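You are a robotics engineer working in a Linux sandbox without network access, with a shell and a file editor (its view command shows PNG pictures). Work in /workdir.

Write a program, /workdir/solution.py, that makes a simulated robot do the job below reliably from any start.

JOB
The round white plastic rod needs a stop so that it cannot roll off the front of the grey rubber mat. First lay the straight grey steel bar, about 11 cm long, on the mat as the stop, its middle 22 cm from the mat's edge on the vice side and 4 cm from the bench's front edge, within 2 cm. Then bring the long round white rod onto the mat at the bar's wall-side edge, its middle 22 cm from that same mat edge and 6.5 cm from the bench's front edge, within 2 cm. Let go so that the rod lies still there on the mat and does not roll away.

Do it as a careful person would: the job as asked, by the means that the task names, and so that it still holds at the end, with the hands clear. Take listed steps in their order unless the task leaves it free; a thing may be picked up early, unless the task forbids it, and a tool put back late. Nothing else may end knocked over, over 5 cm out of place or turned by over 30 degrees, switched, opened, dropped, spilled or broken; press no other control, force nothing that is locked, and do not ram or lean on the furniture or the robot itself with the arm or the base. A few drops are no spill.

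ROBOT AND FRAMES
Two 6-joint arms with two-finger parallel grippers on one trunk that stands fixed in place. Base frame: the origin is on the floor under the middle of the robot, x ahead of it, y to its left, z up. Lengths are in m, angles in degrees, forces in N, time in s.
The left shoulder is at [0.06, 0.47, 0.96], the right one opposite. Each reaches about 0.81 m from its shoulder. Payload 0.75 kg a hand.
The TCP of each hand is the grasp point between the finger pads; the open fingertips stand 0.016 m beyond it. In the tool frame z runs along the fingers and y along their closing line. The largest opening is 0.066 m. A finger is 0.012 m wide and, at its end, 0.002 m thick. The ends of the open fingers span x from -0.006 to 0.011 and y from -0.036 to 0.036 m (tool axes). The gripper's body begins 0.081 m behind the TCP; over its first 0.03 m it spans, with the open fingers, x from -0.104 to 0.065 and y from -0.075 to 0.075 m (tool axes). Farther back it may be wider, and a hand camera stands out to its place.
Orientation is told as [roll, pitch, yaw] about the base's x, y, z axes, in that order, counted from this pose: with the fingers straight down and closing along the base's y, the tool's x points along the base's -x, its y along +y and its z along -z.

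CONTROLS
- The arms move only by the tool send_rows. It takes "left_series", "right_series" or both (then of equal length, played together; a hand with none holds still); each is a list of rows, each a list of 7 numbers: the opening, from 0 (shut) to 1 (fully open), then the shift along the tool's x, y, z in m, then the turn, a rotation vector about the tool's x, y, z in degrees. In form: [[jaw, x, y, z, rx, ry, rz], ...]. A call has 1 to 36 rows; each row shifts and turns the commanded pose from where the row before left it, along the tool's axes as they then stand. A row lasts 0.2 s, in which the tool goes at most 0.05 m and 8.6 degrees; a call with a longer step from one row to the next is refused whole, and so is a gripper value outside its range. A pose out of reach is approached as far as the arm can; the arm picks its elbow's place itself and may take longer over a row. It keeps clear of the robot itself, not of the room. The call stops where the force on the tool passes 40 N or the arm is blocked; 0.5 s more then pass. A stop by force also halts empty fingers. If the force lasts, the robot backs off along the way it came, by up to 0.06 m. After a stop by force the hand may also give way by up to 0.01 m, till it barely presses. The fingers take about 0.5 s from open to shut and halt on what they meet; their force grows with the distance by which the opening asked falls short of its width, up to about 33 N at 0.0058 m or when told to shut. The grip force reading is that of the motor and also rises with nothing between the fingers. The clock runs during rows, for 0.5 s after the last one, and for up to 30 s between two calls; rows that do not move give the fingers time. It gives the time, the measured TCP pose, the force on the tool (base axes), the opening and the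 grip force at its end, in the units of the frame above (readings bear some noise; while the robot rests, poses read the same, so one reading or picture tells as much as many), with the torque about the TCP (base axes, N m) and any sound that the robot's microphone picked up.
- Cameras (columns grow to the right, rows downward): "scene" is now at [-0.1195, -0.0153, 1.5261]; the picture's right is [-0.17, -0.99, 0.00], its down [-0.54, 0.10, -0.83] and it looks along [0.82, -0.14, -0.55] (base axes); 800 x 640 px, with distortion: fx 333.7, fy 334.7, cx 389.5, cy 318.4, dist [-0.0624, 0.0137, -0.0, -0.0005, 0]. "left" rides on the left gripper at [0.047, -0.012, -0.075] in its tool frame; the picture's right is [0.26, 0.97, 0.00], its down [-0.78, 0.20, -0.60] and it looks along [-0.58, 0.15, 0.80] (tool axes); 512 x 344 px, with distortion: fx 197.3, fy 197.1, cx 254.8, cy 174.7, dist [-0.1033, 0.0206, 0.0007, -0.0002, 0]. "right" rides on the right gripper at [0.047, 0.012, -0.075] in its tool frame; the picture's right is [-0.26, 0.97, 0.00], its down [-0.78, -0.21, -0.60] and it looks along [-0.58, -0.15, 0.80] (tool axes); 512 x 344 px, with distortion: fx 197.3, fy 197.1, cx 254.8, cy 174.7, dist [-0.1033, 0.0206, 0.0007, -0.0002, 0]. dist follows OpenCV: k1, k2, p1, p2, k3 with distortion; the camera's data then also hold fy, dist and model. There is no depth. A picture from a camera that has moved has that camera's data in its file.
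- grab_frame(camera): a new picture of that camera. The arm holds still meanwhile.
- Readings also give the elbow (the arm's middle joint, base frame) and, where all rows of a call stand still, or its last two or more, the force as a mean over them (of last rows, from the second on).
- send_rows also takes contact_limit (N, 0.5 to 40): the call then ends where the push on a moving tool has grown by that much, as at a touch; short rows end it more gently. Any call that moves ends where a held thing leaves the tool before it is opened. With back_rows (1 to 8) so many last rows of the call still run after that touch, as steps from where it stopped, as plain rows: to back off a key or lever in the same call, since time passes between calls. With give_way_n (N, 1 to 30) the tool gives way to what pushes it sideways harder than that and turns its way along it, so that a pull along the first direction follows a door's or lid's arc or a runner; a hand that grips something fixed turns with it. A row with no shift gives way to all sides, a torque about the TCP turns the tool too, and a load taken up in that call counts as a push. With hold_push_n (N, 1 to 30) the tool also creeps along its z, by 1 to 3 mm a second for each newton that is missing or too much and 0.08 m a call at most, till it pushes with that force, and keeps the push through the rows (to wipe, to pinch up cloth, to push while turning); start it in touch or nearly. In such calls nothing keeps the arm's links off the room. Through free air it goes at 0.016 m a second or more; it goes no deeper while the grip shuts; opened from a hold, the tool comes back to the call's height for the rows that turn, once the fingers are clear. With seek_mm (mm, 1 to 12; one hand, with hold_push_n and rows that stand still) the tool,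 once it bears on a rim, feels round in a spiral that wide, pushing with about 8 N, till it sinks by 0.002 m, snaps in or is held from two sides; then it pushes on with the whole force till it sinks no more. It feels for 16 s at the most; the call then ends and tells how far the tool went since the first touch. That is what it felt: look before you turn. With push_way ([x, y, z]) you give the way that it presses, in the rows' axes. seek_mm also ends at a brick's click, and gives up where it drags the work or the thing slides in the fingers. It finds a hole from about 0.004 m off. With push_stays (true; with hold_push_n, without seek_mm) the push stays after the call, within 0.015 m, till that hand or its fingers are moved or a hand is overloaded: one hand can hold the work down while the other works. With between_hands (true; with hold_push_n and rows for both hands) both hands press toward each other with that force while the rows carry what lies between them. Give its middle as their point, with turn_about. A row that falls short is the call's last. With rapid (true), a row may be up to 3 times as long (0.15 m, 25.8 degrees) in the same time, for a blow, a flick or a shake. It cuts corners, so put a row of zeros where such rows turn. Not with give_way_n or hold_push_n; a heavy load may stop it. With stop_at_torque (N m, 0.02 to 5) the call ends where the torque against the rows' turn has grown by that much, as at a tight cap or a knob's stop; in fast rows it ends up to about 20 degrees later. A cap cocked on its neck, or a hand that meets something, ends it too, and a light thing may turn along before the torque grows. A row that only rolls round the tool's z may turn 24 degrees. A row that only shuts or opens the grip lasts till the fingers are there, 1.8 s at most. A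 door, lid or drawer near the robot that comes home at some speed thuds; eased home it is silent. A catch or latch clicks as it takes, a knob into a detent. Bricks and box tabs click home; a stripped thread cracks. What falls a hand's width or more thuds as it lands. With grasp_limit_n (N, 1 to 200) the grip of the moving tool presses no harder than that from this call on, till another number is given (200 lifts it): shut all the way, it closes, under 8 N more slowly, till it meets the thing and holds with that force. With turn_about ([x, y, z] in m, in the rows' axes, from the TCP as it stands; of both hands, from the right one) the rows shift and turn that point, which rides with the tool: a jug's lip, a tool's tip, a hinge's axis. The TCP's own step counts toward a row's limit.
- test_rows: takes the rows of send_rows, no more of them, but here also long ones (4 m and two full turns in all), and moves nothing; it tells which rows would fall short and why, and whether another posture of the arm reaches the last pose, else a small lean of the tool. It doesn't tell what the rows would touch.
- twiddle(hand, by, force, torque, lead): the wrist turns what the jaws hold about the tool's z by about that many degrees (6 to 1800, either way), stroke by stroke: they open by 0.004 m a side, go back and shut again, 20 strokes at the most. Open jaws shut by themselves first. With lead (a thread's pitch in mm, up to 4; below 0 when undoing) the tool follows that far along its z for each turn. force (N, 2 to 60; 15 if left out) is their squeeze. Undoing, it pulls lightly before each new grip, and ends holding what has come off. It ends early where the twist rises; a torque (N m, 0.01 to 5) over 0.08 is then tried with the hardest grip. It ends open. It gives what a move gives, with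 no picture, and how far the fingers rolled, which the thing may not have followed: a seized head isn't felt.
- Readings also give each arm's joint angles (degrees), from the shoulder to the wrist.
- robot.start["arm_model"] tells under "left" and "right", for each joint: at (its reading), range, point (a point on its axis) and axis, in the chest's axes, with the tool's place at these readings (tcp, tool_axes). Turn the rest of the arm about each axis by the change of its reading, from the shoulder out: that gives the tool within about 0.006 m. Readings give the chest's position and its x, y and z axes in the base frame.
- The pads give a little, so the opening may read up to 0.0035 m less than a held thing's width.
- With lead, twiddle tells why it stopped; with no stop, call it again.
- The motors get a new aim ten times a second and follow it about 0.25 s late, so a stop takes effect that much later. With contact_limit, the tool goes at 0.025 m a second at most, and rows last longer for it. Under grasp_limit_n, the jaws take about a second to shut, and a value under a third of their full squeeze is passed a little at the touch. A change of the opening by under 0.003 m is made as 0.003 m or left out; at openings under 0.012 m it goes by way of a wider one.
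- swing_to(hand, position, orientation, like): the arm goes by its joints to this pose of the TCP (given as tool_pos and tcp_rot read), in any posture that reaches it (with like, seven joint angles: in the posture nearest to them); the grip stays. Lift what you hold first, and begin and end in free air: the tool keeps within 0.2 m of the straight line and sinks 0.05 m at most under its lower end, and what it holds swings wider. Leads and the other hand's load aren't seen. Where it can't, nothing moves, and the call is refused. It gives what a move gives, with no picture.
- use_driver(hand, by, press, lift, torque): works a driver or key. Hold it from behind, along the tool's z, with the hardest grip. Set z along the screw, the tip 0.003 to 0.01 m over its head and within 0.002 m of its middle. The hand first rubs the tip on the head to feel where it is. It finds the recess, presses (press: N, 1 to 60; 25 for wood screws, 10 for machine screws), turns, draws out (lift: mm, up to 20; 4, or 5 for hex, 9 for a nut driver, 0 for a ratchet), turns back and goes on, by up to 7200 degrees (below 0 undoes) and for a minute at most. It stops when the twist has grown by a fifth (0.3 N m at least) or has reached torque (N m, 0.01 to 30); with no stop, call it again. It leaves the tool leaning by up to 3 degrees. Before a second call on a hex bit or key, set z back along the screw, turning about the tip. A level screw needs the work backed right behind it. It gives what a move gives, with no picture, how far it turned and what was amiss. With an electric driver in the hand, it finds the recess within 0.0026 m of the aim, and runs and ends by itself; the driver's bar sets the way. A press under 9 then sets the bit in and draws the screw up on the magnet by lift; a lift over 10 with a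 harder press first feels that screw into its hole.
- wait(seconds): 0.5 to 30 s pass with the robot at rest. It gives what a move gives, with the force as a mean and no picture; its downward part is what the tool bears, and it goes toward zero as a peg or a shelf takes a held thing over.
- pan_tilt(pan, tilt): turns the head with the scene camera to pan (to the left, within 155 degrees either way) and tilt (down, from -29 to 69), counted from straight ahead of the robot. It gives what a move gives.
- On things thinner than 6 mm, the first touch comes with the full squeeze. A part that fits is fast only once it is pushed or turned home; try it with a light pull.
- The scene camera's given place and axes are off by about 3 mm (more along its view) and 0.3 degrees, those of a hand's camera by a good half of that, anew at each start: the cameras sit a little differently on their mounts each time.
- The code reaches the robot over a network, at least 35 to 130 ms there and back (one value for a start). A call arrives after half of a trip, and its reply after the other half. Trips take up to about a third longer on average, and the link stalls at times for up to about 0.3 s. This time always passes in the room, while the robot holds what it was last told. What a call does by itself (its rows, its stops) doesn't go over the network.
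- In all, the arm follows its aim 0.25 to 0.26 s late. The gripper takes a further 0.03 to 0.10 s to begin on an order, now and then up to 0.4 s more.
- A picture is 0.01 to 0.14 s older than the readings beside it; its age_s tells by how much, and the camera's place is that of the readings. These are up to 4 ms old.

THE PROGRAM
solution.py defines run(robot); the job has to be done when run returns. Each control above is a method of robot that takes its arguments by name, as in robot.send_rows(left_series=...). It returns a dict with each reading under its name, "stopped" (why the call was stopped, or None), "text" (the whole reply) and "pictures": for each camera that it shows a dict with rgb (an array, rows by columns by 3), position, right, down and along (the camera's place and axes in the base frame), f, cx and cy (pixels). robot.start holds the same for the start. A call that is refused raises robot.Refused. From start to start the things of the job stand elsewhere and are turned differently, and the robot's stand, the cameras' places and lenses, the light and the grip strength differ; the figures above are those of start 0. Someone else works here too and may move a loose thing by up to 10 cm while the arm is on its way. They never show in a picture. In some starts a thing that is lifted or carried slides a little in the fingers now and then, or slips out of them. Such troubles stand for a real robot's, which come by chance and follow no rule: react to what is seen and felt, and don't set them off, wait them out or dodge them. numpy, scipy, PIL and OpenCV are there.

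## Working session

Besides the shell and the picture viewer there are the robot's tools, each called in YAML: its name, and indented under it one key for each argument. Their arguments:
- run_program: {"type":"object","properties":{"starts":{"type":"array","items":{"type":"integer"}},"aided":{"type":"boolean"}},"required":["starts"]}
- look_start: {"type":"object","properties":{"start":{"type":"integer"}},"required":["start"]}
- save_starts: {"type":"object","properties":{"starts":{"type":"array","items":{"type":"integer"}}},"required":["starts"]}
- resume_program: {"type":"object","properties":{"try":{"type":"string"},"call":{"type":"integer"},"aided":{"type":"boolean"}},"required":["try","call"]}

Start 0 reads:
time: 0.0
left_tool_pos: [0.2855, 0.0537, 1.0759]
left_tcp_rot: [0.7, 0.3, 0.0]
left_contact_force: [-0.9, 1.3, -0.2]
left_torque: [0.0, 0.03, 0.03]
left_grip_width: 0.066
left_grasp_force: 0.0
left_joint angles: [61.6, 26.0, 0.0, 50.1, -0.1, 104.7, 61.5]
left_elbow: [0.1481, 0.3069, 1.204]
right_tool_pos: [0.2984, -0.19, 1.0832]
right_tcp_rot: [-0.4, 0.5, 0.1]
right_contact_force: [1.0, 0.6, -0.9]
right_torque: [-0.05, 0.02, 0.03]
right_grip_width: 0.066
right_grasp_force: 0.0
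right_joint angles: [49.5, 2.2, 0.0, 82.9, 0.2, 95.5, 49.4]
right_elbow: [0.1057, -0.4159, 1.257]
chest position: [0.0001, 0.0, 0.96]
chest axes: [[1.0, 0.0, 0.0], [0.0, 1.0, 0.0], [0.0, 0.0, 1.0]]
head pan, tilt: [-9.9, 33.5]
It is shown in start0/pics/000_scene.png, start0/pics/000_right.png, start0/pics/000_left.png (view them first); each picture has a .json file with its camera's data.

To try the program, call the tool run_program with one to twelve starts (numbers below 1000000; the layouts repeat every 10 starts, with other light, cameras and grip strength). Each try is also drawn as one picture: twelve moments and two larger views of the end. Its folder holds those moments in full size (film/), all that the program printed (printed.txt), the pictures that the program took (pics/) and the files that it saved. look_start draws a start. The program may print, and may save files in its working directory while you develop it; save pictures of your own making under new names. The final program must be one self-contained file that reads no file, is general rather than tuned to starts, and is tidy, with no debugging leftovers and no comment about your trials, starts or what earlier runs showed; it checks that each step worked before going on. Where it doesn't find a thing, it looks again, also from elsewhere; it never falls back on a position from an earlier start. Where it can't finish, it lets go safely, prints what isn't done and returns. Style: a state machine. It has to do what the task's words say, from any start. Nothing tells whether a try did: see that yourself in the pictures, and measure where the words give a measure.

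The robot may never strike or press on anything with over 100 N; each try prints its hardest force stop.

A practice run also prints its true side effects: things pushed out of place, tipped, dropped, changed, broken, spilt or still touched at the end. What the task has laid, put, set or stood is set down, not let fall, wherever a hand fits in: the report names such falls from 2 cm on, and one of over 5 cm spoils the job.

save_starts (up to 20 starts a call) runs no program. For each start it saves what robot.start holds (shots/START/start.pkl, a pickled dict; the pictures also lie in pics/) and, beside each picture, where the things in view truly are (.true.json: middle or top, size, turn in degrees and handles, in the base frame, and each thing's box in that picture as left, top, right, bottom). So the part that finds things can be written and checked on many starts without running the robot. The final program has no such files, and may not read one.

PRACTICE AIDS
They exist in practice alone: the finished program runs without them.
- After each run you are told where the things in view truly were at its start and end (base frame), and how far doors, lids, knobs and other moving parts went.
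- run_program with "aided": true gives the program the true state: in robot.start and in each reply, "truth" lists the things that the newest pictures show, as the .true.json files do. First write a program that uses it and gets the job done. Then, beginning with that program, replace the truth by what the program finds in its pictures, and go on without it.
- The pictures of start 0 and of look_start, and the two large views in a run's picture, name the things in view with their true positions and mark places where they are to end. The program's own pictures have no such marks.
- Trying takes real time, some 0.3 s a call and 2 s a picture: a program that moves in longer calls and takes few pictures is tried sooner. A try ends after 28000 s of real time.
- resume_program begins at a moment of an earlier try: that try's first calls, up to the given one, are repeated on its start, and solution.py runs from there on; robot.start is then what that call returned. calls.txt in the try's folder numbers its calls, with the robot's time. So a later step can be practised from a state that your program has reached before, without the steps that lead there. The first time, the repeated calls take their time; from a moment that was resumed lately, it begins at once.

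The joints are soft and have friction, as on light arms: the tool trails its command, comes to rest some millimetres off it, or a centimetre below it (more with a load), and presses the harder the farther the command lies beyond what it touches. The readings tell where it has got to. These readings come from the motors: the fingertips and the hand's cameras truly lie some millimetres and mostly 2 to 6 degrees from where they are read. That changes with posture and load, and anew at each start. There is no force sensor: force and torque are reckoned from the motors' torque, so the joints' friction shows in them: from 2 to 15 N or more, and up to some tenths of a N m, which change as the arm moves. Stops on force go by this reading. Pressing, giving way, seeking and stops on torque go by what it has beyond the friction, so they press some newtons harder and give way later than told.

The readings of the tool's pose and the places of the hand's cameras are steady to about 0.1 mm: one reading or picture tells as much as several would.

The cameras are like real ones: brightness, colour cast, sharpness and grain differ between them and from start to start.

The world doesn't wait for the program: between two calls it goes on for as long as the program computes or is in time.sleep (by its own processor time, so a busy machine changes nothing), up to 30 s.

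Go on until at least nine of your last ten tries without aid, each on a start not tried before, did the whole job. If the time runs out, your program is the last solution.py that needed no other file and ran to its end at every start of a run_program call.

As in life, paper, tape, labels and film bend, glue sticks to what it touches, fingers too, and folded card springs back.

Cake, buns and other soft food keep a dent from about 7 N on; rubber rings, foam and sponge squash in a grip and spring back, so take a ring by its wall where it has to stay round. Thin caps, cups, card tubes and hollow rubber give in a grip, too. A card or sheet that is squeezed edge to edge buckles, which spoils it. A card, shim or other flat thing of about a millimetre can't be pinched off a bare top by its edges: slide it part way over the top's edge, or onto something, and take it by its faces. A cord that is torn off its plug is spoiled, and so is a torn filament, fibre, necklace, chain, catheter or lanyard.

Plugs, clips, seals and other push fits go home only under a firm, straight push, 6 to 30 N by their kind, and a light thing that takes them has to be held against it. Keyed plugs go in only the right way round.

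```bash
cd /workdir; ls -laR . | head -50; cat start0/pics/*.json
```

```text
.:
total 16
drwxr-xr-x  4 agent agent 4096 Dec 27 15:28 .
drwxr-xr-x 22 root  root  4096 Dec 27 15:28 ..
drwxr-xr-x  2 agent agent 4096 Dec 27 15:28 pics
drwxr-xr-x  3 agent agent 4096 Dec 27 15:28 start0

./pics:
total 8
drwxr-xr-x 2 agent agent 4096 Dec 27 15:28 .
drwxr-xr-x 4 agent agent 4096 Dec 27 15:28 ..

./start0:
total 12
drwxr-xr-x 3 agent agent 4096 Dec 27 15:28 .
drwxr-xr-x 4 agent agent 4096 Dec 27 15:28 ..
drwxr-xr-x 2 agent agent 4096 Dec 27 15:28 pics

./start0/pics:
total 1112
drwxr-xr-x 2 agent agent   4096 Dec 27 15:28 .
drwxr-xr-x 3 agent agent   4096 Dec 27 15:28 ..
-rw-r--r-- 1 agent agent    276 Jan  1  1970 000_left.json
-rw-r--r-- 1 agent agent 261157 Jan  1  1970 000_left.png
-rw-r--r-- 1 agent agent    278 Jan  1  1970 000_right.json
-rw-r--r-- 1 agent agent 241114 Jan  1  1970 000_right.png
-rw-r--r-- 1 agent agent    278 Jan  1  1970 000_scene.json
-rw-r--r-- 1 agent agent 613187 Jan  1  1970 000_scene.png
{"position": [0.2384, 0.0406, 1.1514], "right": [-0.2546, 0.9669, 0.014], "down": [0.7797, 0.1967, 0.5945], "along": [0.5721, 0.1624, -0.8039], "f": 197.3, "cx": 254.8, "cy": 174.7, "fy": 197.1, "dist": [-0.1033, 0.0206, 0.0007, -0.0002, 0], "model": "radial", "age_s": 0.107}{"position": [0.2517, -0.1771, 1.1588], "right": [0.255, 0.9669, -0.0094], "down": [0.782, -0.2005, 0.5901], "along": [0.5687, -0.1578, -0.8073], "f": 197.3, "cx": 254.8, "cy": 174.7, "fy": 197.1, "dist": [-0.1033, 0.0206, 0.0007, -0.0002, 0], "model": "radial", "age_s": 0.105}{"position": [-0.1195, -0.0153, 1.5261], "right": [-0.1723, -0.9851, 0.0], "down": [-0.5442, 0.0952, -0.8335], "along": [0.8211, -0.1436, -0.5525], "f": 333.7, "cx": 389.5, "cy": 318.4, "fy": 334.7, "dist": [-0.0624, 0.0137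, -0.0, -0.0005, 0], "model": "radial", "age_s": 0.099}
```

View /workdir/start0/pics/000_scene.png

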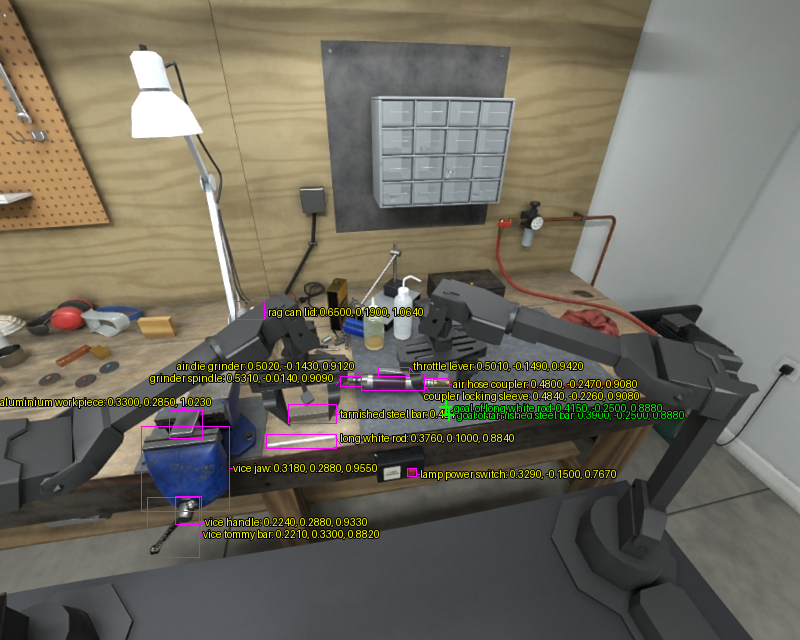

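View /workdir/start0/pics/000_right.png

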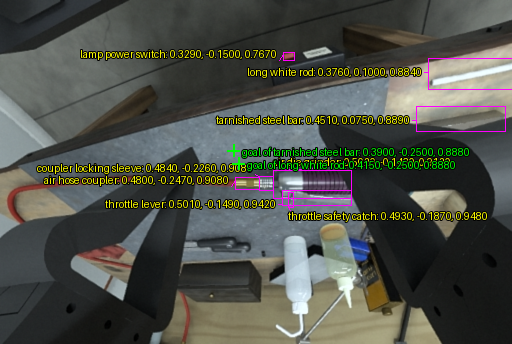

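View /workdir/start0/pics/000_left.png

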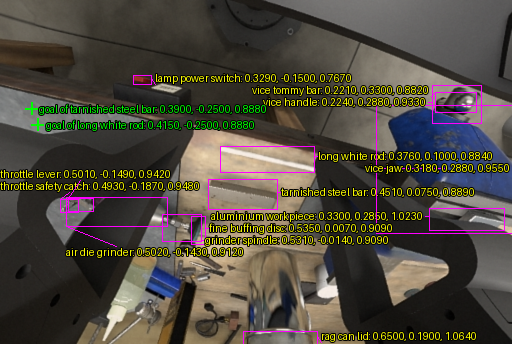

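save_starts:
  starts: [0,1,2,3,4,5,6,7,8,9,10,11,12,13,14,15,16,17,18,19]

```text
shots/0: start.pkl, pics/000_scene.true.json, pics/000_right.true.json, pics/000_left.true.json
shots/1: start.pkl, pics/000_scene.true.json, pics/000_right.true.json, pics/000_left.true.json
shots/2: start.pkl, pics/000_scene.true.json, pics/000_right.true.json, pics/000_left.true.json
shots/3: start.pkl, pics/000_scene.true.json, pics/000_right.true.json, pics/000_left.true.json
shots/4: start.pkl, pics/000_scene.true.json, pics/000_right.true.json, pics/000_left.true.json
shots/5: start.pkl, pics/000_scene.true.json, pics/000_right.true.json, pics/000_left.true.json
shots/6: start.pkl, pics/000_scene.true.json, pics/000_right.true.json, pics/000_left.true.json
shots/7: start.pkl, pics/000_scene.true.json, pics/000_right.true.json, pics/000_left.true.json
shots/8: start.pkl, pics/000_scene.true.json, pics/000_right.true.json, pics/000_left.true.json
shots/9: start.pkl, pics/000_scene.true.json, pics/000_right.true.json, pics/000_left.true.json
start 10: the simulator could not run this start; take another
shots/11: start.pkl, pics/000_scene.true.json, pics/000_right.true.json, pics/000_left.true.json
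shots/12: start.pkl, pics/000_scene.true.json, pics/000_right.true.json, pics/000_left.true.json
shots/13: start.pkl, pics/000_scene.true.json, pics/000_right.true.json, pics/000_left.true.json
shots/14: start.pkl, pics/000_scene.true.json, pics/000_right.true.json, pics/000_left.true.json
shots/15: start.pkl, pics/000_scene.true.json, pics/000_right.true.json, pics/000_left.true.json
shots/16: start.pkl, pics/000_scene.true.json, pics/000_right.true.json, pics/000_left.true.json
shots/17: start.pkl, pics/000_scene.true.json, pics/000_right.true.json, pics/000_left.true.json
shots/18: start.pkl, pics/000_scene.true.json, pics/000_right.true.json, pics/000_left.true.json
start 19: the simulator could not run this start; take another
```

```bash
cd /workdir; ls -R shots | head -40; nproc; free -g; python3 -c "import cv2, scipy, numpy, sys; print(cv2.__version__, scipy.__version__, numpy.__version__, sys.version)"; pip list 2>/dev/null
```

```text
shots:
0
1
11
12
13
14
15
16
17
18
2
3
4
5
6
7
8
9

shots/0:
pics
start.pkl

shots/0/pics:
000_left.json
000_left.png
000_left.true.json
000_right.json
000_right.png
000_right.true.json
000_scene.json
000_scene.png
000_scene.true.json

shots/1:
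pics
start.pkl

shots/1/pics:
2
               total        used        free      shared  buff/cache   available
Mem:               3           0           3           0           0           3
Swap:              0           0           0
4.12.0 1.16.1 2.3.5 3.13.15 (main, Aug  5 2026, 12:25:43) [GCC 15.3.0]
```

```bash
cd /workdir; cat shots/0/pics/000_scene.true.json; echo; python3 -c "
import pickle
d=pickle.load(open('shots/0/start.pkl','rb'))
for k,v in d.items():
    if k=='pictures':
        for c,p in v.items(): print(c,{a:(b.shape if a=='rgb' else b) for a,b in p.items()})
    else: print(k,repr(v))
"
```

```text
{"time_s": 0.0, "things": [{"name": "tarnished steel bar", "centre": [0.451, 0.075, 0.889], "size": [0.115, 0.025, 0.019], "yaw": -90.0, "tilt": 0, "foot_top_z": [0.88, 0.899], "box": [288, 404, 336, 423]}, {"name": "rubber bench mat", "top": [0.425, -0.31, 0.888], "size": [0.44, 0.12], "yaw": -90.0}, {"name": "long white rod", "centre": [0.376, 0.1, 0.884], "size": [0.152, 0.008, 0.008], "yaw": -90.0, "tilt": 0, "foot_top_z": [0.88, 0.888], "box": [266, 434, 336, 448]}, {"name": "throttle safety catch", "centre": [0.493, -0.187, 0.948], "moves": "turns", "axis": [-0.98, 0.21, 0.0], "pivot": [0.493, -0.184, 0.936], "now": -0.0, "shut_open": [0.0, 65.0]}, {"name": "aluminium workpiece", "centre": [0.33, 0.285, 1.023], "size": [0.038, 0.052, 0.036], "yaw": -90.0, "tilt": 0, "foot_top_z": [1.005, 1.041], "box": [169, 410, 202, 438]}, {"name": "throttle lever", "centre": [0.501, -0.149, 0.942], "moves": "turns", "axis": [-0.98, 0.21, 0.0], "pivot": [0.491, -0.196, 0.933], "now": -0.0, "shut_open": [0.0, 10.0], "box": [378, 367, 409, 376]}, {"name": "coupler locking sleeve", "centre": [0.484, -0.226, 0.908], "moves": "slides", "axis": [-0.21, -0.98, 0.0],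 "now": -0.0, "shut_open": [0.0, 0.005], "box": [424, 377, 433, 387]}, {"name": "air hose coupler", "centre": [0.48, -0.247, 0.908], "size": [0.022, 0.019, 0.064], "yaw": -12.0, "tilt": 90, "foot_top_z": [0.898, 0.917], "box": [424, 378, 449, 387]}, {"name": "vice jaw", "centre": [0.318, 0.288, 0.955], "moves": "slides", "axis": [-1.0, 0.0, 0.0], "now": -0.0004, "shut_open": [-0.036, 0.07], "box": [141, 426, 229, 511]}, {"name": "air die grinder", "centre": [0.502, -0.143, 0.912], "size": [0.041, 0.049, 0.185], "yaw": -12.0, "tilt": 90, "foot_top_z": [0.887, 0.937], "box": [361, 373, 424, 390]}, {"name": "vice handle", "centre": [0.224, 0.288, 0.933], "handles": [[0.221, 0.361, 0.844]], "moves": "turns", "axis": [-1.0, 0.0, 0.0], "pivot": [0.221, 0.288, 0.933], "now": -39.4, "shut_open": [0.0, 360.0], "box": [175, 496, 201, 524]}, {"name": "fine buffing disc", "centre": [0.535, 0.007, 0.909], "size": [0.05, 0.05, 0.011], "yaw": -12.0, "tilt": 90, "foot_top_z": [0.884, 0.934]}, {"name": "grinder spindle", "centre": [0.531, -0.014, 0.909], "moves": "turns", "axis": [0.21, 0.98, 0.0], "pivot": [0.522, -0.053, 0.909], "now": 0.0, "shut_open": [0.0, 360.0], "box": [340, 376, 361, 386]}, {"name": "lamp power switch", "centre": [0.329, -0.15, 0.767], "moves": "turns", "axis": [0.0, -1.0, 0.0], "pivot": [0.334, -0.15, 0.768], "now": 14.0, "shut_open": [-14.0, 14.0], "box": [407, 468, 416, 476]}, {"name": "vice tommy bar", "centre": [0.221, 0.33, 0.882], "moves": "slides", "axis": [0.0, -0.63, 0.77], "now": -0.0, "shut_open": [0.0, 0.132], "box": [147, 497, 199, 557]}, {"name": "rag can lid", "centre": [0.65, 0.19, 1.064], "size": [0.126, 0.126, 0.044], "yaw": -90.0, "tilt": 0, "foot_top_z": [1.042, 1.086], "handles": [[0.65, 0.19, 1.08]], "box": [235, 301, 264, 319]}]}
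stopped None
text 'time: 0.0\nleft_tool_pos: [0.2855, 0.0537, 1.0759]\nleft_tcp_rot: [0.7, 0.3, 0.0]\nleft_contact_force: [-0.9, 1.3, -0.2]\nleft_torque: [0.0, 0.03, 0.03]\nleft_grip_width: 0.066\nleft_grasp_force: 0.0\nleft_joint angles: [61.6, 26.0, 0.0, 50.1, -0.1, 104.7, 61.5]\nleft_elbow: [0.1481, 0.3069, 1.204]\nright_tool_pos: [0.2984, -0.19, 1.0832]\nright_tcp_rot: [-0.4, 0.5, 0.1]\nright_contact_force: [1.0, 0.6, -0.9]\nright_torque: [-0.05, 0.02, 0.03]\nright_grip_width: 0.066\nright_grasp_force: 0.0\nright_joint angles: [49.5, 2.2, 0.0, 82.9, 0.2, 95.5, 49.4]\nright_elbow: [0.1057, -0.4159, 1.257]\nchest position: [0.0001, 0.0, 0.96]\nchest axes: [[1.0, 0.0, 0.0], [0.0, 1.0, 0.0], [0.0, 0.0, 1.0]]\nhead pan, tilt: [-9.9, 33.5]'
time 0.0
left_tool_pos [0.2855, 0.0537, 1.0759]
left_tcp_rot [0.7, 0.3, 0.0]
left_contact_force [-0.9, 1.3, -0.2]
left_torque [0.0, 0.03, 0.03]
left_grip_width 0.066
left_grasp_force 0.0
left_joint angles [61.6, 26.0, 0.0, 50.1, -0.1, 104.7, 61.5]
left_elbow [0.1481, 0.3069, 1.204]
right_tool_pos [0.2984, -0.19, 1.0832]
right_tcp_rot [-0.4, 0.5, 0.1]
right_contact_force [1.0, 0.6, -0.9]
right_torque [-0.05, 0.02, 0.03]
right_grip_width 0.066
right_grasp_force 0.0
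right_joint angles [49.5, 2.2, 0.0, 82.9, 0.2, 95.5, 49.4]
right_elbow [0.1057, -0.4159, 1.257]
chest position [0.0001, 0.0, 0.96]
chest axes [[1.0, 0.0, 0.0], [0.0, 1.0, 0.0], [0.0, 0.0, 1.0]]
head pan, tilt [-9.9, 33.5]
scene {'position': array([-0.1195, -0.0153,  1.5261]), 'right': array([-0.1723, -0.9851,  0.    ]), 'down': array([-0.5442,  0.0952, -0.8335]), 'along': array([ 0.8211, -0.1436, -0.5525]), 'f': 333.7, 'cx': 389.5, 'cy': 318.4, 'fy': 334.7, 'dist': array([-0.0624,  0.0137, -0.    , -0.0005,  0.    ]), 'model': 'radial', 'age_s': 0.099, 'rgb': (640, 800, 3)}
right {'position': array([ 0.2517, -0.1771,  1.1588]), 'right': array([ 0.255 ,  0.9669, -0.0094]), 'down': array([ 0.782 , -0.2005,  0.5901]), 'along': array([ 0.5687, -0.1578, -0.8073]), 'f': 197.3, 'cx': 254.8, 'cy': 174.7, 'fy': 197.1, 'dist': array([-0.1033,  0.0206,  0.0007, -0.0002,  0.    ]), 'model': 'radial', 'age_s': 0.105, 'rgb': (344, 512, 3)}
left {'position': array([0.2384, 0.0406, 1.1514]), 'right': array([-0.2546,  0.9669,  0.014 ]), 'down': array([0.7797, 0.1967, 0.5945]), 'along': array([ 0.5721,  0.1624, -0.8039]), 'f': 197.3, 'cx': 254.8, 'cy': 174.7, 'fy': 197.1, 'dist': array([-0.1033,  0.0206,  0.0007, -0.0002,  0.    ]), 'model': 'radial', 'age_s': 0.107, 'rgb': (344, 512, 3)}
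arm_model {'left': {'at': [61.6, 25.99, 0.0, 50.08, -0.1, 104.72, 61.49], 'range': [[-175.0, 175.0], [-104.0, 70.0], [0.0, 0.0], [2.0, 178.0], [-175.0, 175.0], [-105.0, 126.0], [-175.0, 175.0]], 'point': [[0.06, 0.47, -0.0481], [0.06, 0.47, 0.0], [0.06, 0.47, 0.0], [0.148, 0.3073, 0.2436], [0.2403, 0.1365, 0.2917], [0.2865, 0.0511, 0.3157], [0.286, 0.0525, 0.211]], 'axis': [[0.0, 0.0, -1.0], [0.8796, 0.4757, 0.0], [0.0, 0.0, 0.0], [0.8796, 0.4757, 0.0], [-0.4617, 0.8538, -0.2406], [0.8794, 0.476, 0.0017], [0.0052, -0.0131, 0.9999]], 'slides': [False, False, False, False, False, False, False], 'tcp': [0.2855, 0.0537, 0.116], 'tool_axes': [[-1.0, 0.0007, 0.0044], [0.0008, 0.9999, 0.0131], [-0.0044, 0.0131, -0.9999]]}, 'right': {'at': [49.49, 2.22, 0.0, 82.92, 0.17, 95.52, 49.39], 'range': [[-175.0, 175.0], [-104.0, 70.0], [0.0, 0.0], [2.0, 178.0], [-175.0, 175.0], [-105.0, 126.0], [-175.0, 175.0]], 'point': [[0.06, -0.47, -0.048], [0.06, -0.47, 0.0], [0.06, -0.47, 0.0], [0.1062, -0.4159, 0.2975], [0.2357, -0.2644, 0.3144], [0.3004, -0.1886, 0.3229], [0.2994, -0.1893, 0.2181]], 'axis': [[0.0, 0.0, 1.0], [-0.7603, 0.6496, 0.0], [0.0, 0.0, 0.0], [-0.7603, 0.6496, 0.0], [0.6472, 0.7576, 0.0847], [-0.7605, 0.6494, 0.003], [-0.0098, -0.0069, -0.9999]], 'slides': [False, False, False, False, False, False, False], 'tcp': [0.2985, -0.19, 0.1231], 'tool_axes': [[-1.0, -0.0013, 0.009], [-0.0013, 1.0, -0.0069], [-0.009, -0.0069, -0.9999]]}}
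```

```bash
cd /workdir; python3 -c "
import json,glob,pickle
for s in [0,1,2,3,4,5,6,7,8,9,11,12,13,14,15,16,17,18]:
    seen={}
    for c in ['scene','left','right']:
        t=json.load(open(f'shots/{s}/pics/000_{c}.true.json'))
        if isinstance(t,dict): t=t.get('things',t)
        for o in (t if isinstance(t,list) else [dict(name=k,**v) for k,v in t.items()]):
            seen[o['name']]=o
    d=pickle.load(open(f'shots/{s}/start.pkl','rb'))
    print('==',s,d.get('head pan, tilt'),d['left_tool_pos'],d['right_tool_pos'])
    for n,o in seen.items():
        if any(w in n for w in ['rod','steel bar','goal','mat','vice jaw','die grinder']): print('  ',{k:v for k,v in o.items() if k!='box'})
"
```

```text
== 0 [-9.9, 33.5] [0.2855, 0.0537, 1.0759] [0.2984, -0.19, 1.0832]
   {'name': 'tarnished steel bar', 'centre': [0.451, 0.075, 0.889], 'size': [0.115, 0.025, 0.019], 'yaw': -90.0, 'tilt': 0, 'foot_top_z': [0.88, 0.899]}
   {'name': 'rubber bench mat', 'top': [0.425, -0.31, 0.888], 'size': [0.44, 0.12], 'yaw': -90.0}
   {'name': 'long white rod', 'centre': [0.376, 0.1, 0.884], 'size': [0.152, 0.008, 0.008], 'yaw': -90.0, 'tilt': 0, 'foot_top_z': [0.88, 0.888]}
   {'name': 'vice jaw', 'centre': [0.318, 0.288, 0.955], 'moves': 'slides', 'axis': [-1.0, 0.0, 0.0], 'now': -0.0004, 'shut_open': [-0.036, 0.07]}
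   {'name': 'air die grinder', 'centre': [0.502, -0.143, 0.912], 'size': [0.041, 0.049, 0.185], 'yaw': -12.0, 'tilt': 90, 'foot_top_z': [0.887, 0.937]}
== 1 [20.4, 59.3] [0.286, 0.3059, 1.1701] [0.3961, -0.4696, 1.0374]
   {'name': 'tarnished steel bar', 'centre': [0.423, 0.394, 0.889], 'size': [0.115, 0.025, 0.019], 'yaw': -90.0, 'tilt': 0, 'foot_top_z': [0.88, 0.899]}
   {'name': 'rubber bench mat', 'top': [0.375, 0.04, 0.888], 'size': [0.44, 0.12], 'yaw': -90.0}
   {'name': 'long white rod', 'centre': [0.323, 0.42, 0.884], 'size': [0.152, 0.008, 0.008], 'yaw': -90.0, 'tilt': 0, 'foot_top_z': [0.88, 0.888]}
   {'name': 'air die grinder', 'centre': [0.452, 0.207, 0.912], 'size': [0.041, 0.049, 0.185], 'yaw': -12.0, 'tilt': 90, 'foot_top_z': [0.887, 0.937]}
   {'name': 'vice jaw', 'centre': [0.268, 0.638, 0.955], 'moves': 'slides', 'axis': [-1.0, 0.0, 0.0], 'now': -0.0004, 'shut_open': [-0.036, 0.07]}
== 2 [18.3, 56.7] [0.2865, 0.3883, 1.1553] [0.3959, -0.4711, 1.0366]
   {'name': 'tarnished steel bar', 'centre': [0.46, 0.351, 0.889], 'size': [0.115, 0.025, 0.019], 'yaw': -90.0, 'tilt': 0, 'foot_top_z': [0.88, 0.899]}
   {'name': 'rubber bench mat', 'top': [0.425, -0.01, 0.888], 'size': [0.44, 0.12], 'yaw': -90.0}
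   {'name': 'long white rod', 'centre': [0.386, 0.403, 0.884], 'size': [0.152, 0.008, 0.008], 'yaw': -90.0, 'tilt': 0, 'foot_top_z': [0.88, 0.888]}
   {'name': 'vice jaw', 'centre': [0.318, 0.588, 0.955], 'moves': 'slides', 'axis': [-1.0, 0.0, 0.0], 'now': -0.0004, 'shut_open': [-0.036, 0.07]}
   {'name': 'air die grinder', 'centre': [0.502, 0.157, 0.912], 'size': [0.041, 0.049, 0.185], 'yaw': -12.0, 'tilt': 90, 'foot_top_z': [0.887, 0.937]}
== 3 [12.0, 50.9] [0.354, 0.3771, 1.1306] [0.396, -0.4705, 1.0369]
   {'name': 'tarnished steel bar', 'centre': [0.402, 0.396, 0.889], 'size': [0.115, 0.025, 0.019], 'yaw': -90.0, 'tilt': 0, 'foot_top_z': [0.88, 0.899]}
   {'name': 'rubber bench mat', 'top': [0.375, 0.04, 0.888], 'size': [0.44, 0.12], 'yaw': -90.0}
   {'name': 'long white rod', 'centre': [0.319, 0.405, 0.884], 'size': [0.152, 0.008, 0.008], 'yaw': -90.0, 'tilt': 0, 'foot_top_z': [0.88, 0.888]}
   {'name': 'air die grinder', 'centre': [0.452, 0.207, 0.912], 'size': [0.041, 0.049, 0.185], 'yaw': -12.0, 'tilt': 90, 'foot_top_z': [0.887, 0.937]}
   {'name': 'vice jaw', 'centre': [0.268, 0.638, 0.955], 'moves': 'slides', 'axis': [-1.0, 0.0, 0.0], 'now': -0.0004, 'shut_open': [-0.036, 0.07]}
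== 4 [-7.8, 33.1] [0.2957, 0.1961, 1.1077] [0.3367, -0.11, 1.0492]
   {'name': 'tarnished steel bar', 'centre': [0.526, 0.238, 0.889], 'size': [0.115, 0.025, 0.019], 'yaw': -90.0, 'tilt': 0, 'foot_top_z': [0.88, 0.899]}
   {'name': 'rubber bench mat', 'centre': [0.63, -0.245, 0.884], 'size': [0.712, 0.465, 0.008], 'yaw': -91.0, 'tilt': 0, 'foot_top_z': [0.88, 0.888]}
   {'name': 'long white rod', 'centre': [0.433, 0.232, 0.884], 'size': [0.152, 0.008, 0.008], 'yaw': -90.0, 'tilt': 0, 'foot_top_z': [0.88, 0.888]}
   {'name': 'air die grinder', 'centre': [0.552, 0.006, 0.912], 'size': [0.041, 0.049, 0.185], 'yaw': -12.0, 'tilt': 90, 'foot_top_z': [0.887, 0.937]}
   {'name': 'vice jaw', 'centre': [0.369, 0.437, 0.955], 'moves': 'slides', 'axis': [-1.0, 0.0, 0.0], 'now': -0.0004, 'shut_open': [-0.036, 0.07]}
== 5 [10.0, 49.3] [0.2898, 0.3804, 1.096] [0.2901, 0.0072, 1.0475]
   {'name': 'tarnished steel bar', 'centre': [0.48, 0.384, 0.889], 'size': [0.115, 0.025, 0.019], 'yaw': -90.0, 'tilt': 0, 'foot_top_z': [0.88, 0.899]}
   {'name': 'rubber bench mat', 'centre': [0.58, -0.095, 0.884], 'size': [0.712, 0.465, 0.008], 'yaw': -91.0, 'tilt': 0, 'foot_top_z': [0.88, 0.888]}
   {'name': 'long white rod', 'centre': [0.369, 0.405, 0.884], 'size': [0.152, 0.008, 0.008], 'yaw': -90.0, 'tilt': 0, 'foot_top_z': [0.88, 0.888]}
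   {'name': 'vice jaw', 'centre': [0.319, 0.588, 0.955], 'moves': 'slides', 'axis': [-1.0, 0.0, 0.0], 'now': -0.0004, 'shut_open': [-0.036, 0.07]}
   {'name': 'air die grinder', 'centre': [0.502, 0.156, 0.912], 'size': [0.041, 0.049, 0.185], 'yaw': -12.0, 'tilt': 90, 'foot_top_z': [0.887, 0.937]}
== 6 [-6.3, 46.5] [0.352, 0.689, 1.0369] [0.3158, -0.1597, 1.0505]
   {'name': 'tarnished steel bar', 'centre': [0.51, 0.093, 0.889], 'size': [0.115, 0.025, 0.019], 'yaw': -90.0, 'tilt': 0, 'foot_top_z': [0.88, 0.899]}
   {'name': 'rubber bench mat', 'centre': [0.631, -0.344, 0.884], 'size': [0.712, 0.465, 0.008], 'yaw': -91.0, 'tilt': 0, 'foot_top_z': [0.88, 0.888]}
   {'name': 'long white rod', 'centre': [0.445, 0.113, 0.884], 'size': [0.152, 0.008, 0.008], 'yaw': -90.0, 'tilt': 0, 'foot_top_z': [0.88, 0.888]}
   {'name': 'air die grinder', 'centre': [0.552, -0.093, 0.912], 'size': [0.041, 0.049, 0.185], 'yaw': -12.0, 'tilt': 90, 'foot_top_z': [0.887, 0.937]}
   {'name': 'vice jaw', 'centre': [0.368, 0.338, 0.955], 'moves': 'slides', 'axis': [-1.0, 0.0, 0.0], 'now': -0.0004, 'shut_open': [-0.036, 0.07]}
== 7 [10.8, 56.3] [0.3836, 0.4251, 1.0727] [0.396, -0.4692, 1.0364]
   {'name': 'tarnished steel bar', 'centre': [0.351, 0.471, 0.889], 'size': [0.115, 0.025, 0.019], 'yaw': -90.0, 'tilt': 0, 'foot_top_z': [0.88, 0.899]}
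   {'name': 'rubber bench mat', 'top': [0.325, 0.04, 0.888], 'size': [0.44, 0.12], 'yaw': -90.0}
   {'name': 'long white rod', 'centre': [0.281, 0.452, 0.884], 'size': [0.152, 0.008, 0.008], 'yaw': -90.0, 'tilt': 0, 'foot_top_z': [0.88, 0.888]}
   {'name': 'air die grinder', 'centre': [0.402, 0.207, 0.912], 'size': [0.041, 0.049, 0.185], 'yaw': -12.0, 'tilt': 90, 'foot_top_z': [0.887, 0.937]}
== 8 [-8.6, 38.2] [0.3377, 0.1076, 1.0501] [0.2637, -0.1215, 1.0762]
   {'name': 'tarnished steel bar', 'centre': [0.45, 0.152, 0.889], 'size': [0.115, 0.025, 0.019], 'yaw': -90.0, 'tilt': 0, 'foot_top_z': [0.88, 0.899]}
   {'name': 'rubber bench mat', 'top': [0.475, -0.26, 0.888], 'size': [0.44, 0.12], 'yaw': -90.0}
   {'name': 'long white rod', 'centre': [0.42, 0.109, 0.884], 'size': [0.152, 0.008, 0.008], 'yaw': -90.0, 'tilt': 0, 'foot_top_z': [0.88, 0.888]}
   {'name': 'vice jaw', 'centre': [0.368, 0.338, 0.955], 'moves': 'slides', 'axis': [-1.0, 0.0, 0.0], 'now': -0.0004, 'shut_open': [-0.036, 0.07]}
   {'name': 'air die grinder', 'centre': [0.552, -0.093, 0.912], 'size': [0.041, 0.049, 0.185], 'yaw': -12.0, 'tilt': 90, 'foot_top_z': [0.887, 0.937]}
== 9 [-13.2, 42.2] [0.384, 0.6383, 1.0355] [0.2825, -0.2135, 1.131]
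   {'name': 'tarnished steel bar', 'centre': [0.528, 0.048, 0.889], 'size': [0.115, 0.025, 0.019], 'yaw': -90.0, 'tilt': 0, 'foot_top_z': [0.88, 0.899]}
   {'name': 'rubber bench mat', 'top': [0.475, -0.36, 0.888], 'size': [0.44, 0.12], 'yaw': -90.0}
   {'name': 'long white rod', 'centre': [0.447, 0.036, 0.884], 'size': [0.152, 0.008, 0.008], 'yaw': -90.0, 'tilt': 0, 'foot_top_z': [0.88, 0.888]}
   {'name': 'air die grinder', 'centre': [0.552, -0.194, 0.912], 'size': [0.041, 0.049, 0.185], 'yaw': -12.0, 'tilt': 90, 'foot_top_z': [0.887, 0.937]}
   {'name': 'vice jaw', 'centre': [0.368, 0.237, 0.955], 'moves': 'slides', 'axis': [-1.0, 0.0, 0.0], 'now': -0.0004, 'shut_open': [-0.036, 0.07]}
== 11 [22.3, 53.7] [0.269, 0.3207, 1.1492] [0.3961, -0.4694, 1.0371]
   {'name': 'tarnished steel bar', 'centre': [0.423, 0.394, 0.889], 'size': [0.115, 0.025, 0.019], 'yaw': -90.0, 'tilt': 0, 'foot_top_z': [0.88, 0.899]}
   {'name': 'rubber bench mat', 'top': [0.375, 0.04, 0.888], 'size': [0.44, 0.12], 'yaw': -90.0}
   {'name': 'long white rod', 'centre': [0.323, 0.42, 0.884], 'size': [0.152, 0.008, 0.008], 'yaw': -90.0, 'tilt': 0, 'foot_top_z': [0.88, 0.888]}
   {'name': 'air die grinder', 'centre': [0.452, 0.207, 0.912], 'size': [0.041, 0.049, 0.185], 'yaw': -12.0, 'tilt': 90, 'foot_top_z': [0.887, 0.937]}
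   {'name': 'vice jaw', 'centre': [0.268, 0.638, 0.955], 'moves': 'slides', 'axis': [-1.0, 0.0, 0.0], 'now': -0.0004, 'shut_open': [-0.036, 0.07]}
== 12 [17.8, 39.8] [0.2844, 0.3654, 1.1709] [0.2898, -0.0062, 1.0483]
   {'name': 'tarnished steel bar', 'centre': [0.46, 0.351, 0.889], 'size': [0.115, 0.025, 0.019], 'yaw': -90.0, 'tilt': 0, 'foot_top_z': [0.88, 0.899]}
   {'name': 'rubber bench mat', 'centre': [0.581, -0.094, 0.884], 'size': [0.712, 0.465, 0.008], 'yaw': -91.0, 'tilt': 0, 'foot_top_z': [0.88, 0.888]}
   {'name': 'long white rod', 'centre': [0.386, 0.403, 0.884], 'size': [0.152, 0.008, 0.008], 'yaw': -90.0, 'tilt': 0, 'foot_top_z': [0.88, 0.888]}
   {'name': 'air die grinder', 'centre': [0.502, 0.157, 0.912], 'size': [0.041, 0.049, 0.185], 'yaw': -12.0, 'tilt': 90, 'foot_top_z': [0.887, 0.937]}
   {'name': 'vice jaw', 'centre': [0.318, 0.588, 0.955], 'moves': 'slides', 'axis': [-1.0, 0.0, 0.0], 'now': -0.0004, 'shut_open': [-0.036, 0.07]}
== 13 [11.8, 51.8] [0.2846, 0.3718, 1.1327] [0.3959, -0.4706, 1.0368]
   {'name': 'tarnished steel bar', 'centre': [0.402, 0.396, 0.889], 'size': [0.115, 0.025, 0.019], 'yaw': -90.0, 'tilt': 0, 'foot_top_z': [0.88, 0.899]}
   {'name': 'rubber bench mat', 'top': [0.375, 0.04, 0.888], 'size': [0.44, 0.12], 'yaw': -90.0}
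   {'name': 'long white rod', 'centre': [0.319, 0.405, 0.884], 'size': [0.152, 0.008, 0.008], 'yaw': -90.0, 'tilt': 0, 'foot_top_z': [0.88, 0.888]}
   {'name': 'air die grinder', 'centre': [0.452, 0.207, 0.912], 'size': [0.041, 0.049, 0.185], 'yaw': -12.0, 'tilt': 90, 'foot_top_z': [0.887, 0.937]}
   {'name': 'vice jaw', 'centre': [0.268, 0.638, 0.955], 'moves': 'slides', 'axis': [-1.0, 0.0, 0.0], 'now': -0.0004, 'shut_open': [-0.036, 0.07]}
== 14 [-5.5, 35.6] [0.3542, 0.222, 1.0504] [0.3392, -0.1017, 1.049]
   {'name': 'tarnished steel bar', 'centre': [0.526, 0.238, 0.889], 'size': [0.115, 0.025, 0.019], 'yaw': -90.0, 'tilt': 0, 'foot_top_z': [0.88, 0.899]}
   {'name': 'rubber bench mat', 'top': [0.475, -0.16, 0.888], 'size': [0.44, 0.12], 'yaw': -90.0}
   {'name': 'long white rod', 'centre': [0.433, 0.232, 0.884], 'size': [0.152, 0.008, 0.008], 'yaw': -90.0, 'tilt': 0, 'foot_top_z': [0.88, 0.888]}
   {'name': 'vice jaw', 'centre': [0.369, 0.437, 0.955], 'moves': 'slides', 'axis': [-1.0, 0.0, 0.0], 'now': -0.0004, 'shut_open': [-0.036, 0.07]}
   {'name': 'air die grinder', 'centre': [0.552, 0.006, 0.912], 'size': [0.041, 0.049, 0.185], 'yaw': -12.0, 'tilt': 90, 'foot_top_z': [0.887, 0.937]}
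== 15 [18.4, 56.3] [0.3423, 0.4266, 1.1278] [0.2901, 0.0058, 1.0479]
   {'name': 'tarnished steel bar', 'centre': [0.48, 0.384, 0.889], 'size': [0.115, 0.025, 0.019], 'yaw': -90.0, 'tilt': 0, 'foot_top_z': [0.88, 0.899]}
   {'name': 'rubber bench mat', 'top': [0.425, -0.01, 0.888], 'size': [0.44, 0.12], 'yaw': -90.0}
   {'name': 'long white rod', 'centre': [0.369, 0.405, 0.884], 'size': [0.152, 0.008, 0.008], 'yaw': -90.0, 'tilt': 0, 'foot_top_z': [0.88, 0.888]}
   {'name': 'vice jaw', 'centre': [0.318, 0.588, 0.955], 'moves': 'slides', 'axis': [-1.0, 0.0, 0.0], 'now': -0.0004, 'shut_open': [-0.036, 0.07]}
   {'name': 'air die grinder', 'centre': [0.502, 0.157, 0.912], 'size': [0.041, 0.049, 0.185], 'yaw': -12.0, 'tilt': 90, 'foot_top_z': [0.887, 0.937]}
== 16 [-12.9, 51.3] [0.3886, 0.2569, 1.0422] [0.3106, -0.1698, 1.1106]
   {'name': 'tarnished steel bar', 'centre': [0.51, 0.093, 0.889], 'size': [0.115, 0.025, 0.019], 'yaw': -90.0, 'tilt': 0, 'foot_top_z': [0.88, 0.899]}
   {'name': 'rubber bench mat', 'top': [0.475, -0.26, 0.888], 'size': [0.44, 0.12], 'yaw': -90.0}
   {'name': 'long white rod', 'centre': [0.445, 0.113, 0.884], 'size': [0.152, 0.008, 0.008], 'yaw': -90.0, 'tilt': 0, 'foot_top_z': [0.88, 0.888]}
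   {'name': 'vice jaw', 'centre': [0.368, 0.337, 0.955], 'moves': 'slides', 'axis': [-1.0, 0.0, 0.0], 'now': -0.0004, 'shut_open': [-0.036, 0.07]}
   {'name': 'air die grinder', 'centre': [0.552, -0.094, 0.912], 'size': [0.041, 0.049, 0.185], 'yaw': -12.0, 'tilt': 90, 'foot_top_z': [0.887, 0.937]}
== 17 [9.9, 42.9] [0.3223, 0.3943, 1.1313] [0.2899, 0.0078, 1.0472]
   {'name': 'tarnished steel bar', 'centre': [0.351, 0.471, 0.889], 'size': [0.115, 0.025, 0.019], 'yaw': -90.0, 'tilt': 0, 'foot_top_z': [0.88, 0.899]}
   {'name': 'rubber bench mat', 'centre': [0.481, -0.044, 0.884], 'size': [0.712, 0.465, 0.008], 'yaw': -91.0, 'tilt': 0, 'foot_top_z': [0.88, 0.888]}
   {'name': 'long white rod', 'centre': [0.281, 0.452, 0.884], 'size': [0.152, 0.008, 0.008], 'yaw': -90.0, 'tilt': 0, 'foot_top_z': [0.88, 0.888]}
   {'name': 'air die grinder', 'centre': [0.402, 0.207, 0.912], 'size': [0.041, 0.049, 0.185], 'yaw': -12.0, 'tilt': 90, 'foot_top_z': [0.887, 0.937]}
   {'name': 'vice jaw', 'centre': [0.218, 0.638, 0.955], 'moves': 'slides', 'axis': [-1.0, 0.0, 0.0], 'now': -0.0004, 'shut_open': [-0.036, 0.07]}
== 18 [-0.5, 31.4] [0.4408, 0.2739, 1.0164] [0.3223, -0.1458, 1.0505]
   {'name': 'tarnished steel bar', 'centre': [0.45, 0.152, 0.889], 'size': [0.115, 0.025, 0.019], 'yaw': -90.0, 'tilt': 0, 'foot_top_z': [0.88, 0.899]}
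   {'name': 'rubber bench mat', 'top': [0.475, -0.26, 0.888], 'size': [0.44, 0.12], 'yaw': -90.0}
   {'name': 'long white rod', 'centre': [0.42, 0.109, 0.884], 'size': [0.152, 0.008, 0.008], 'yaw': -90.0, 'tilt': 0, 'foot_top_z': [0.88, 0.888]}
   {'name': 'vice jaw', 'centre': [0.368, 0.338, 0.955], 'moves': 'slides', 'axis': [-1.0, 0.0, 0.0], 'now': -0.0004, 'shut_open': [-0.036, 0.07]}
   {'name': 'air die grinder', 'centre': [0.552, -0.093, 0.912], 'size': [0.041, 0.049, 0.185], 'yaw': -12.0, 'tilt': 90, 'foot_top_z': [0.887, 0.937]}
```

```bash
cd /workdir; python3 -c "
from PIL import Image
import numpy as np
for name,ss in [('a',[0,1,2,3]),('b',[4,5,6,7]),('c',[8,9,12,17])]:
    M=Image.new('RGB',(1600,1280))
    for i,s in enumerate(ss):
        M.paste(Image.open(f'shots/{s}/pics/000_scene.png'),((i%2)*800,(i//2)*640))
    M.save(f'pics/m_{name}.png')
"
```

```text
(no output)
```

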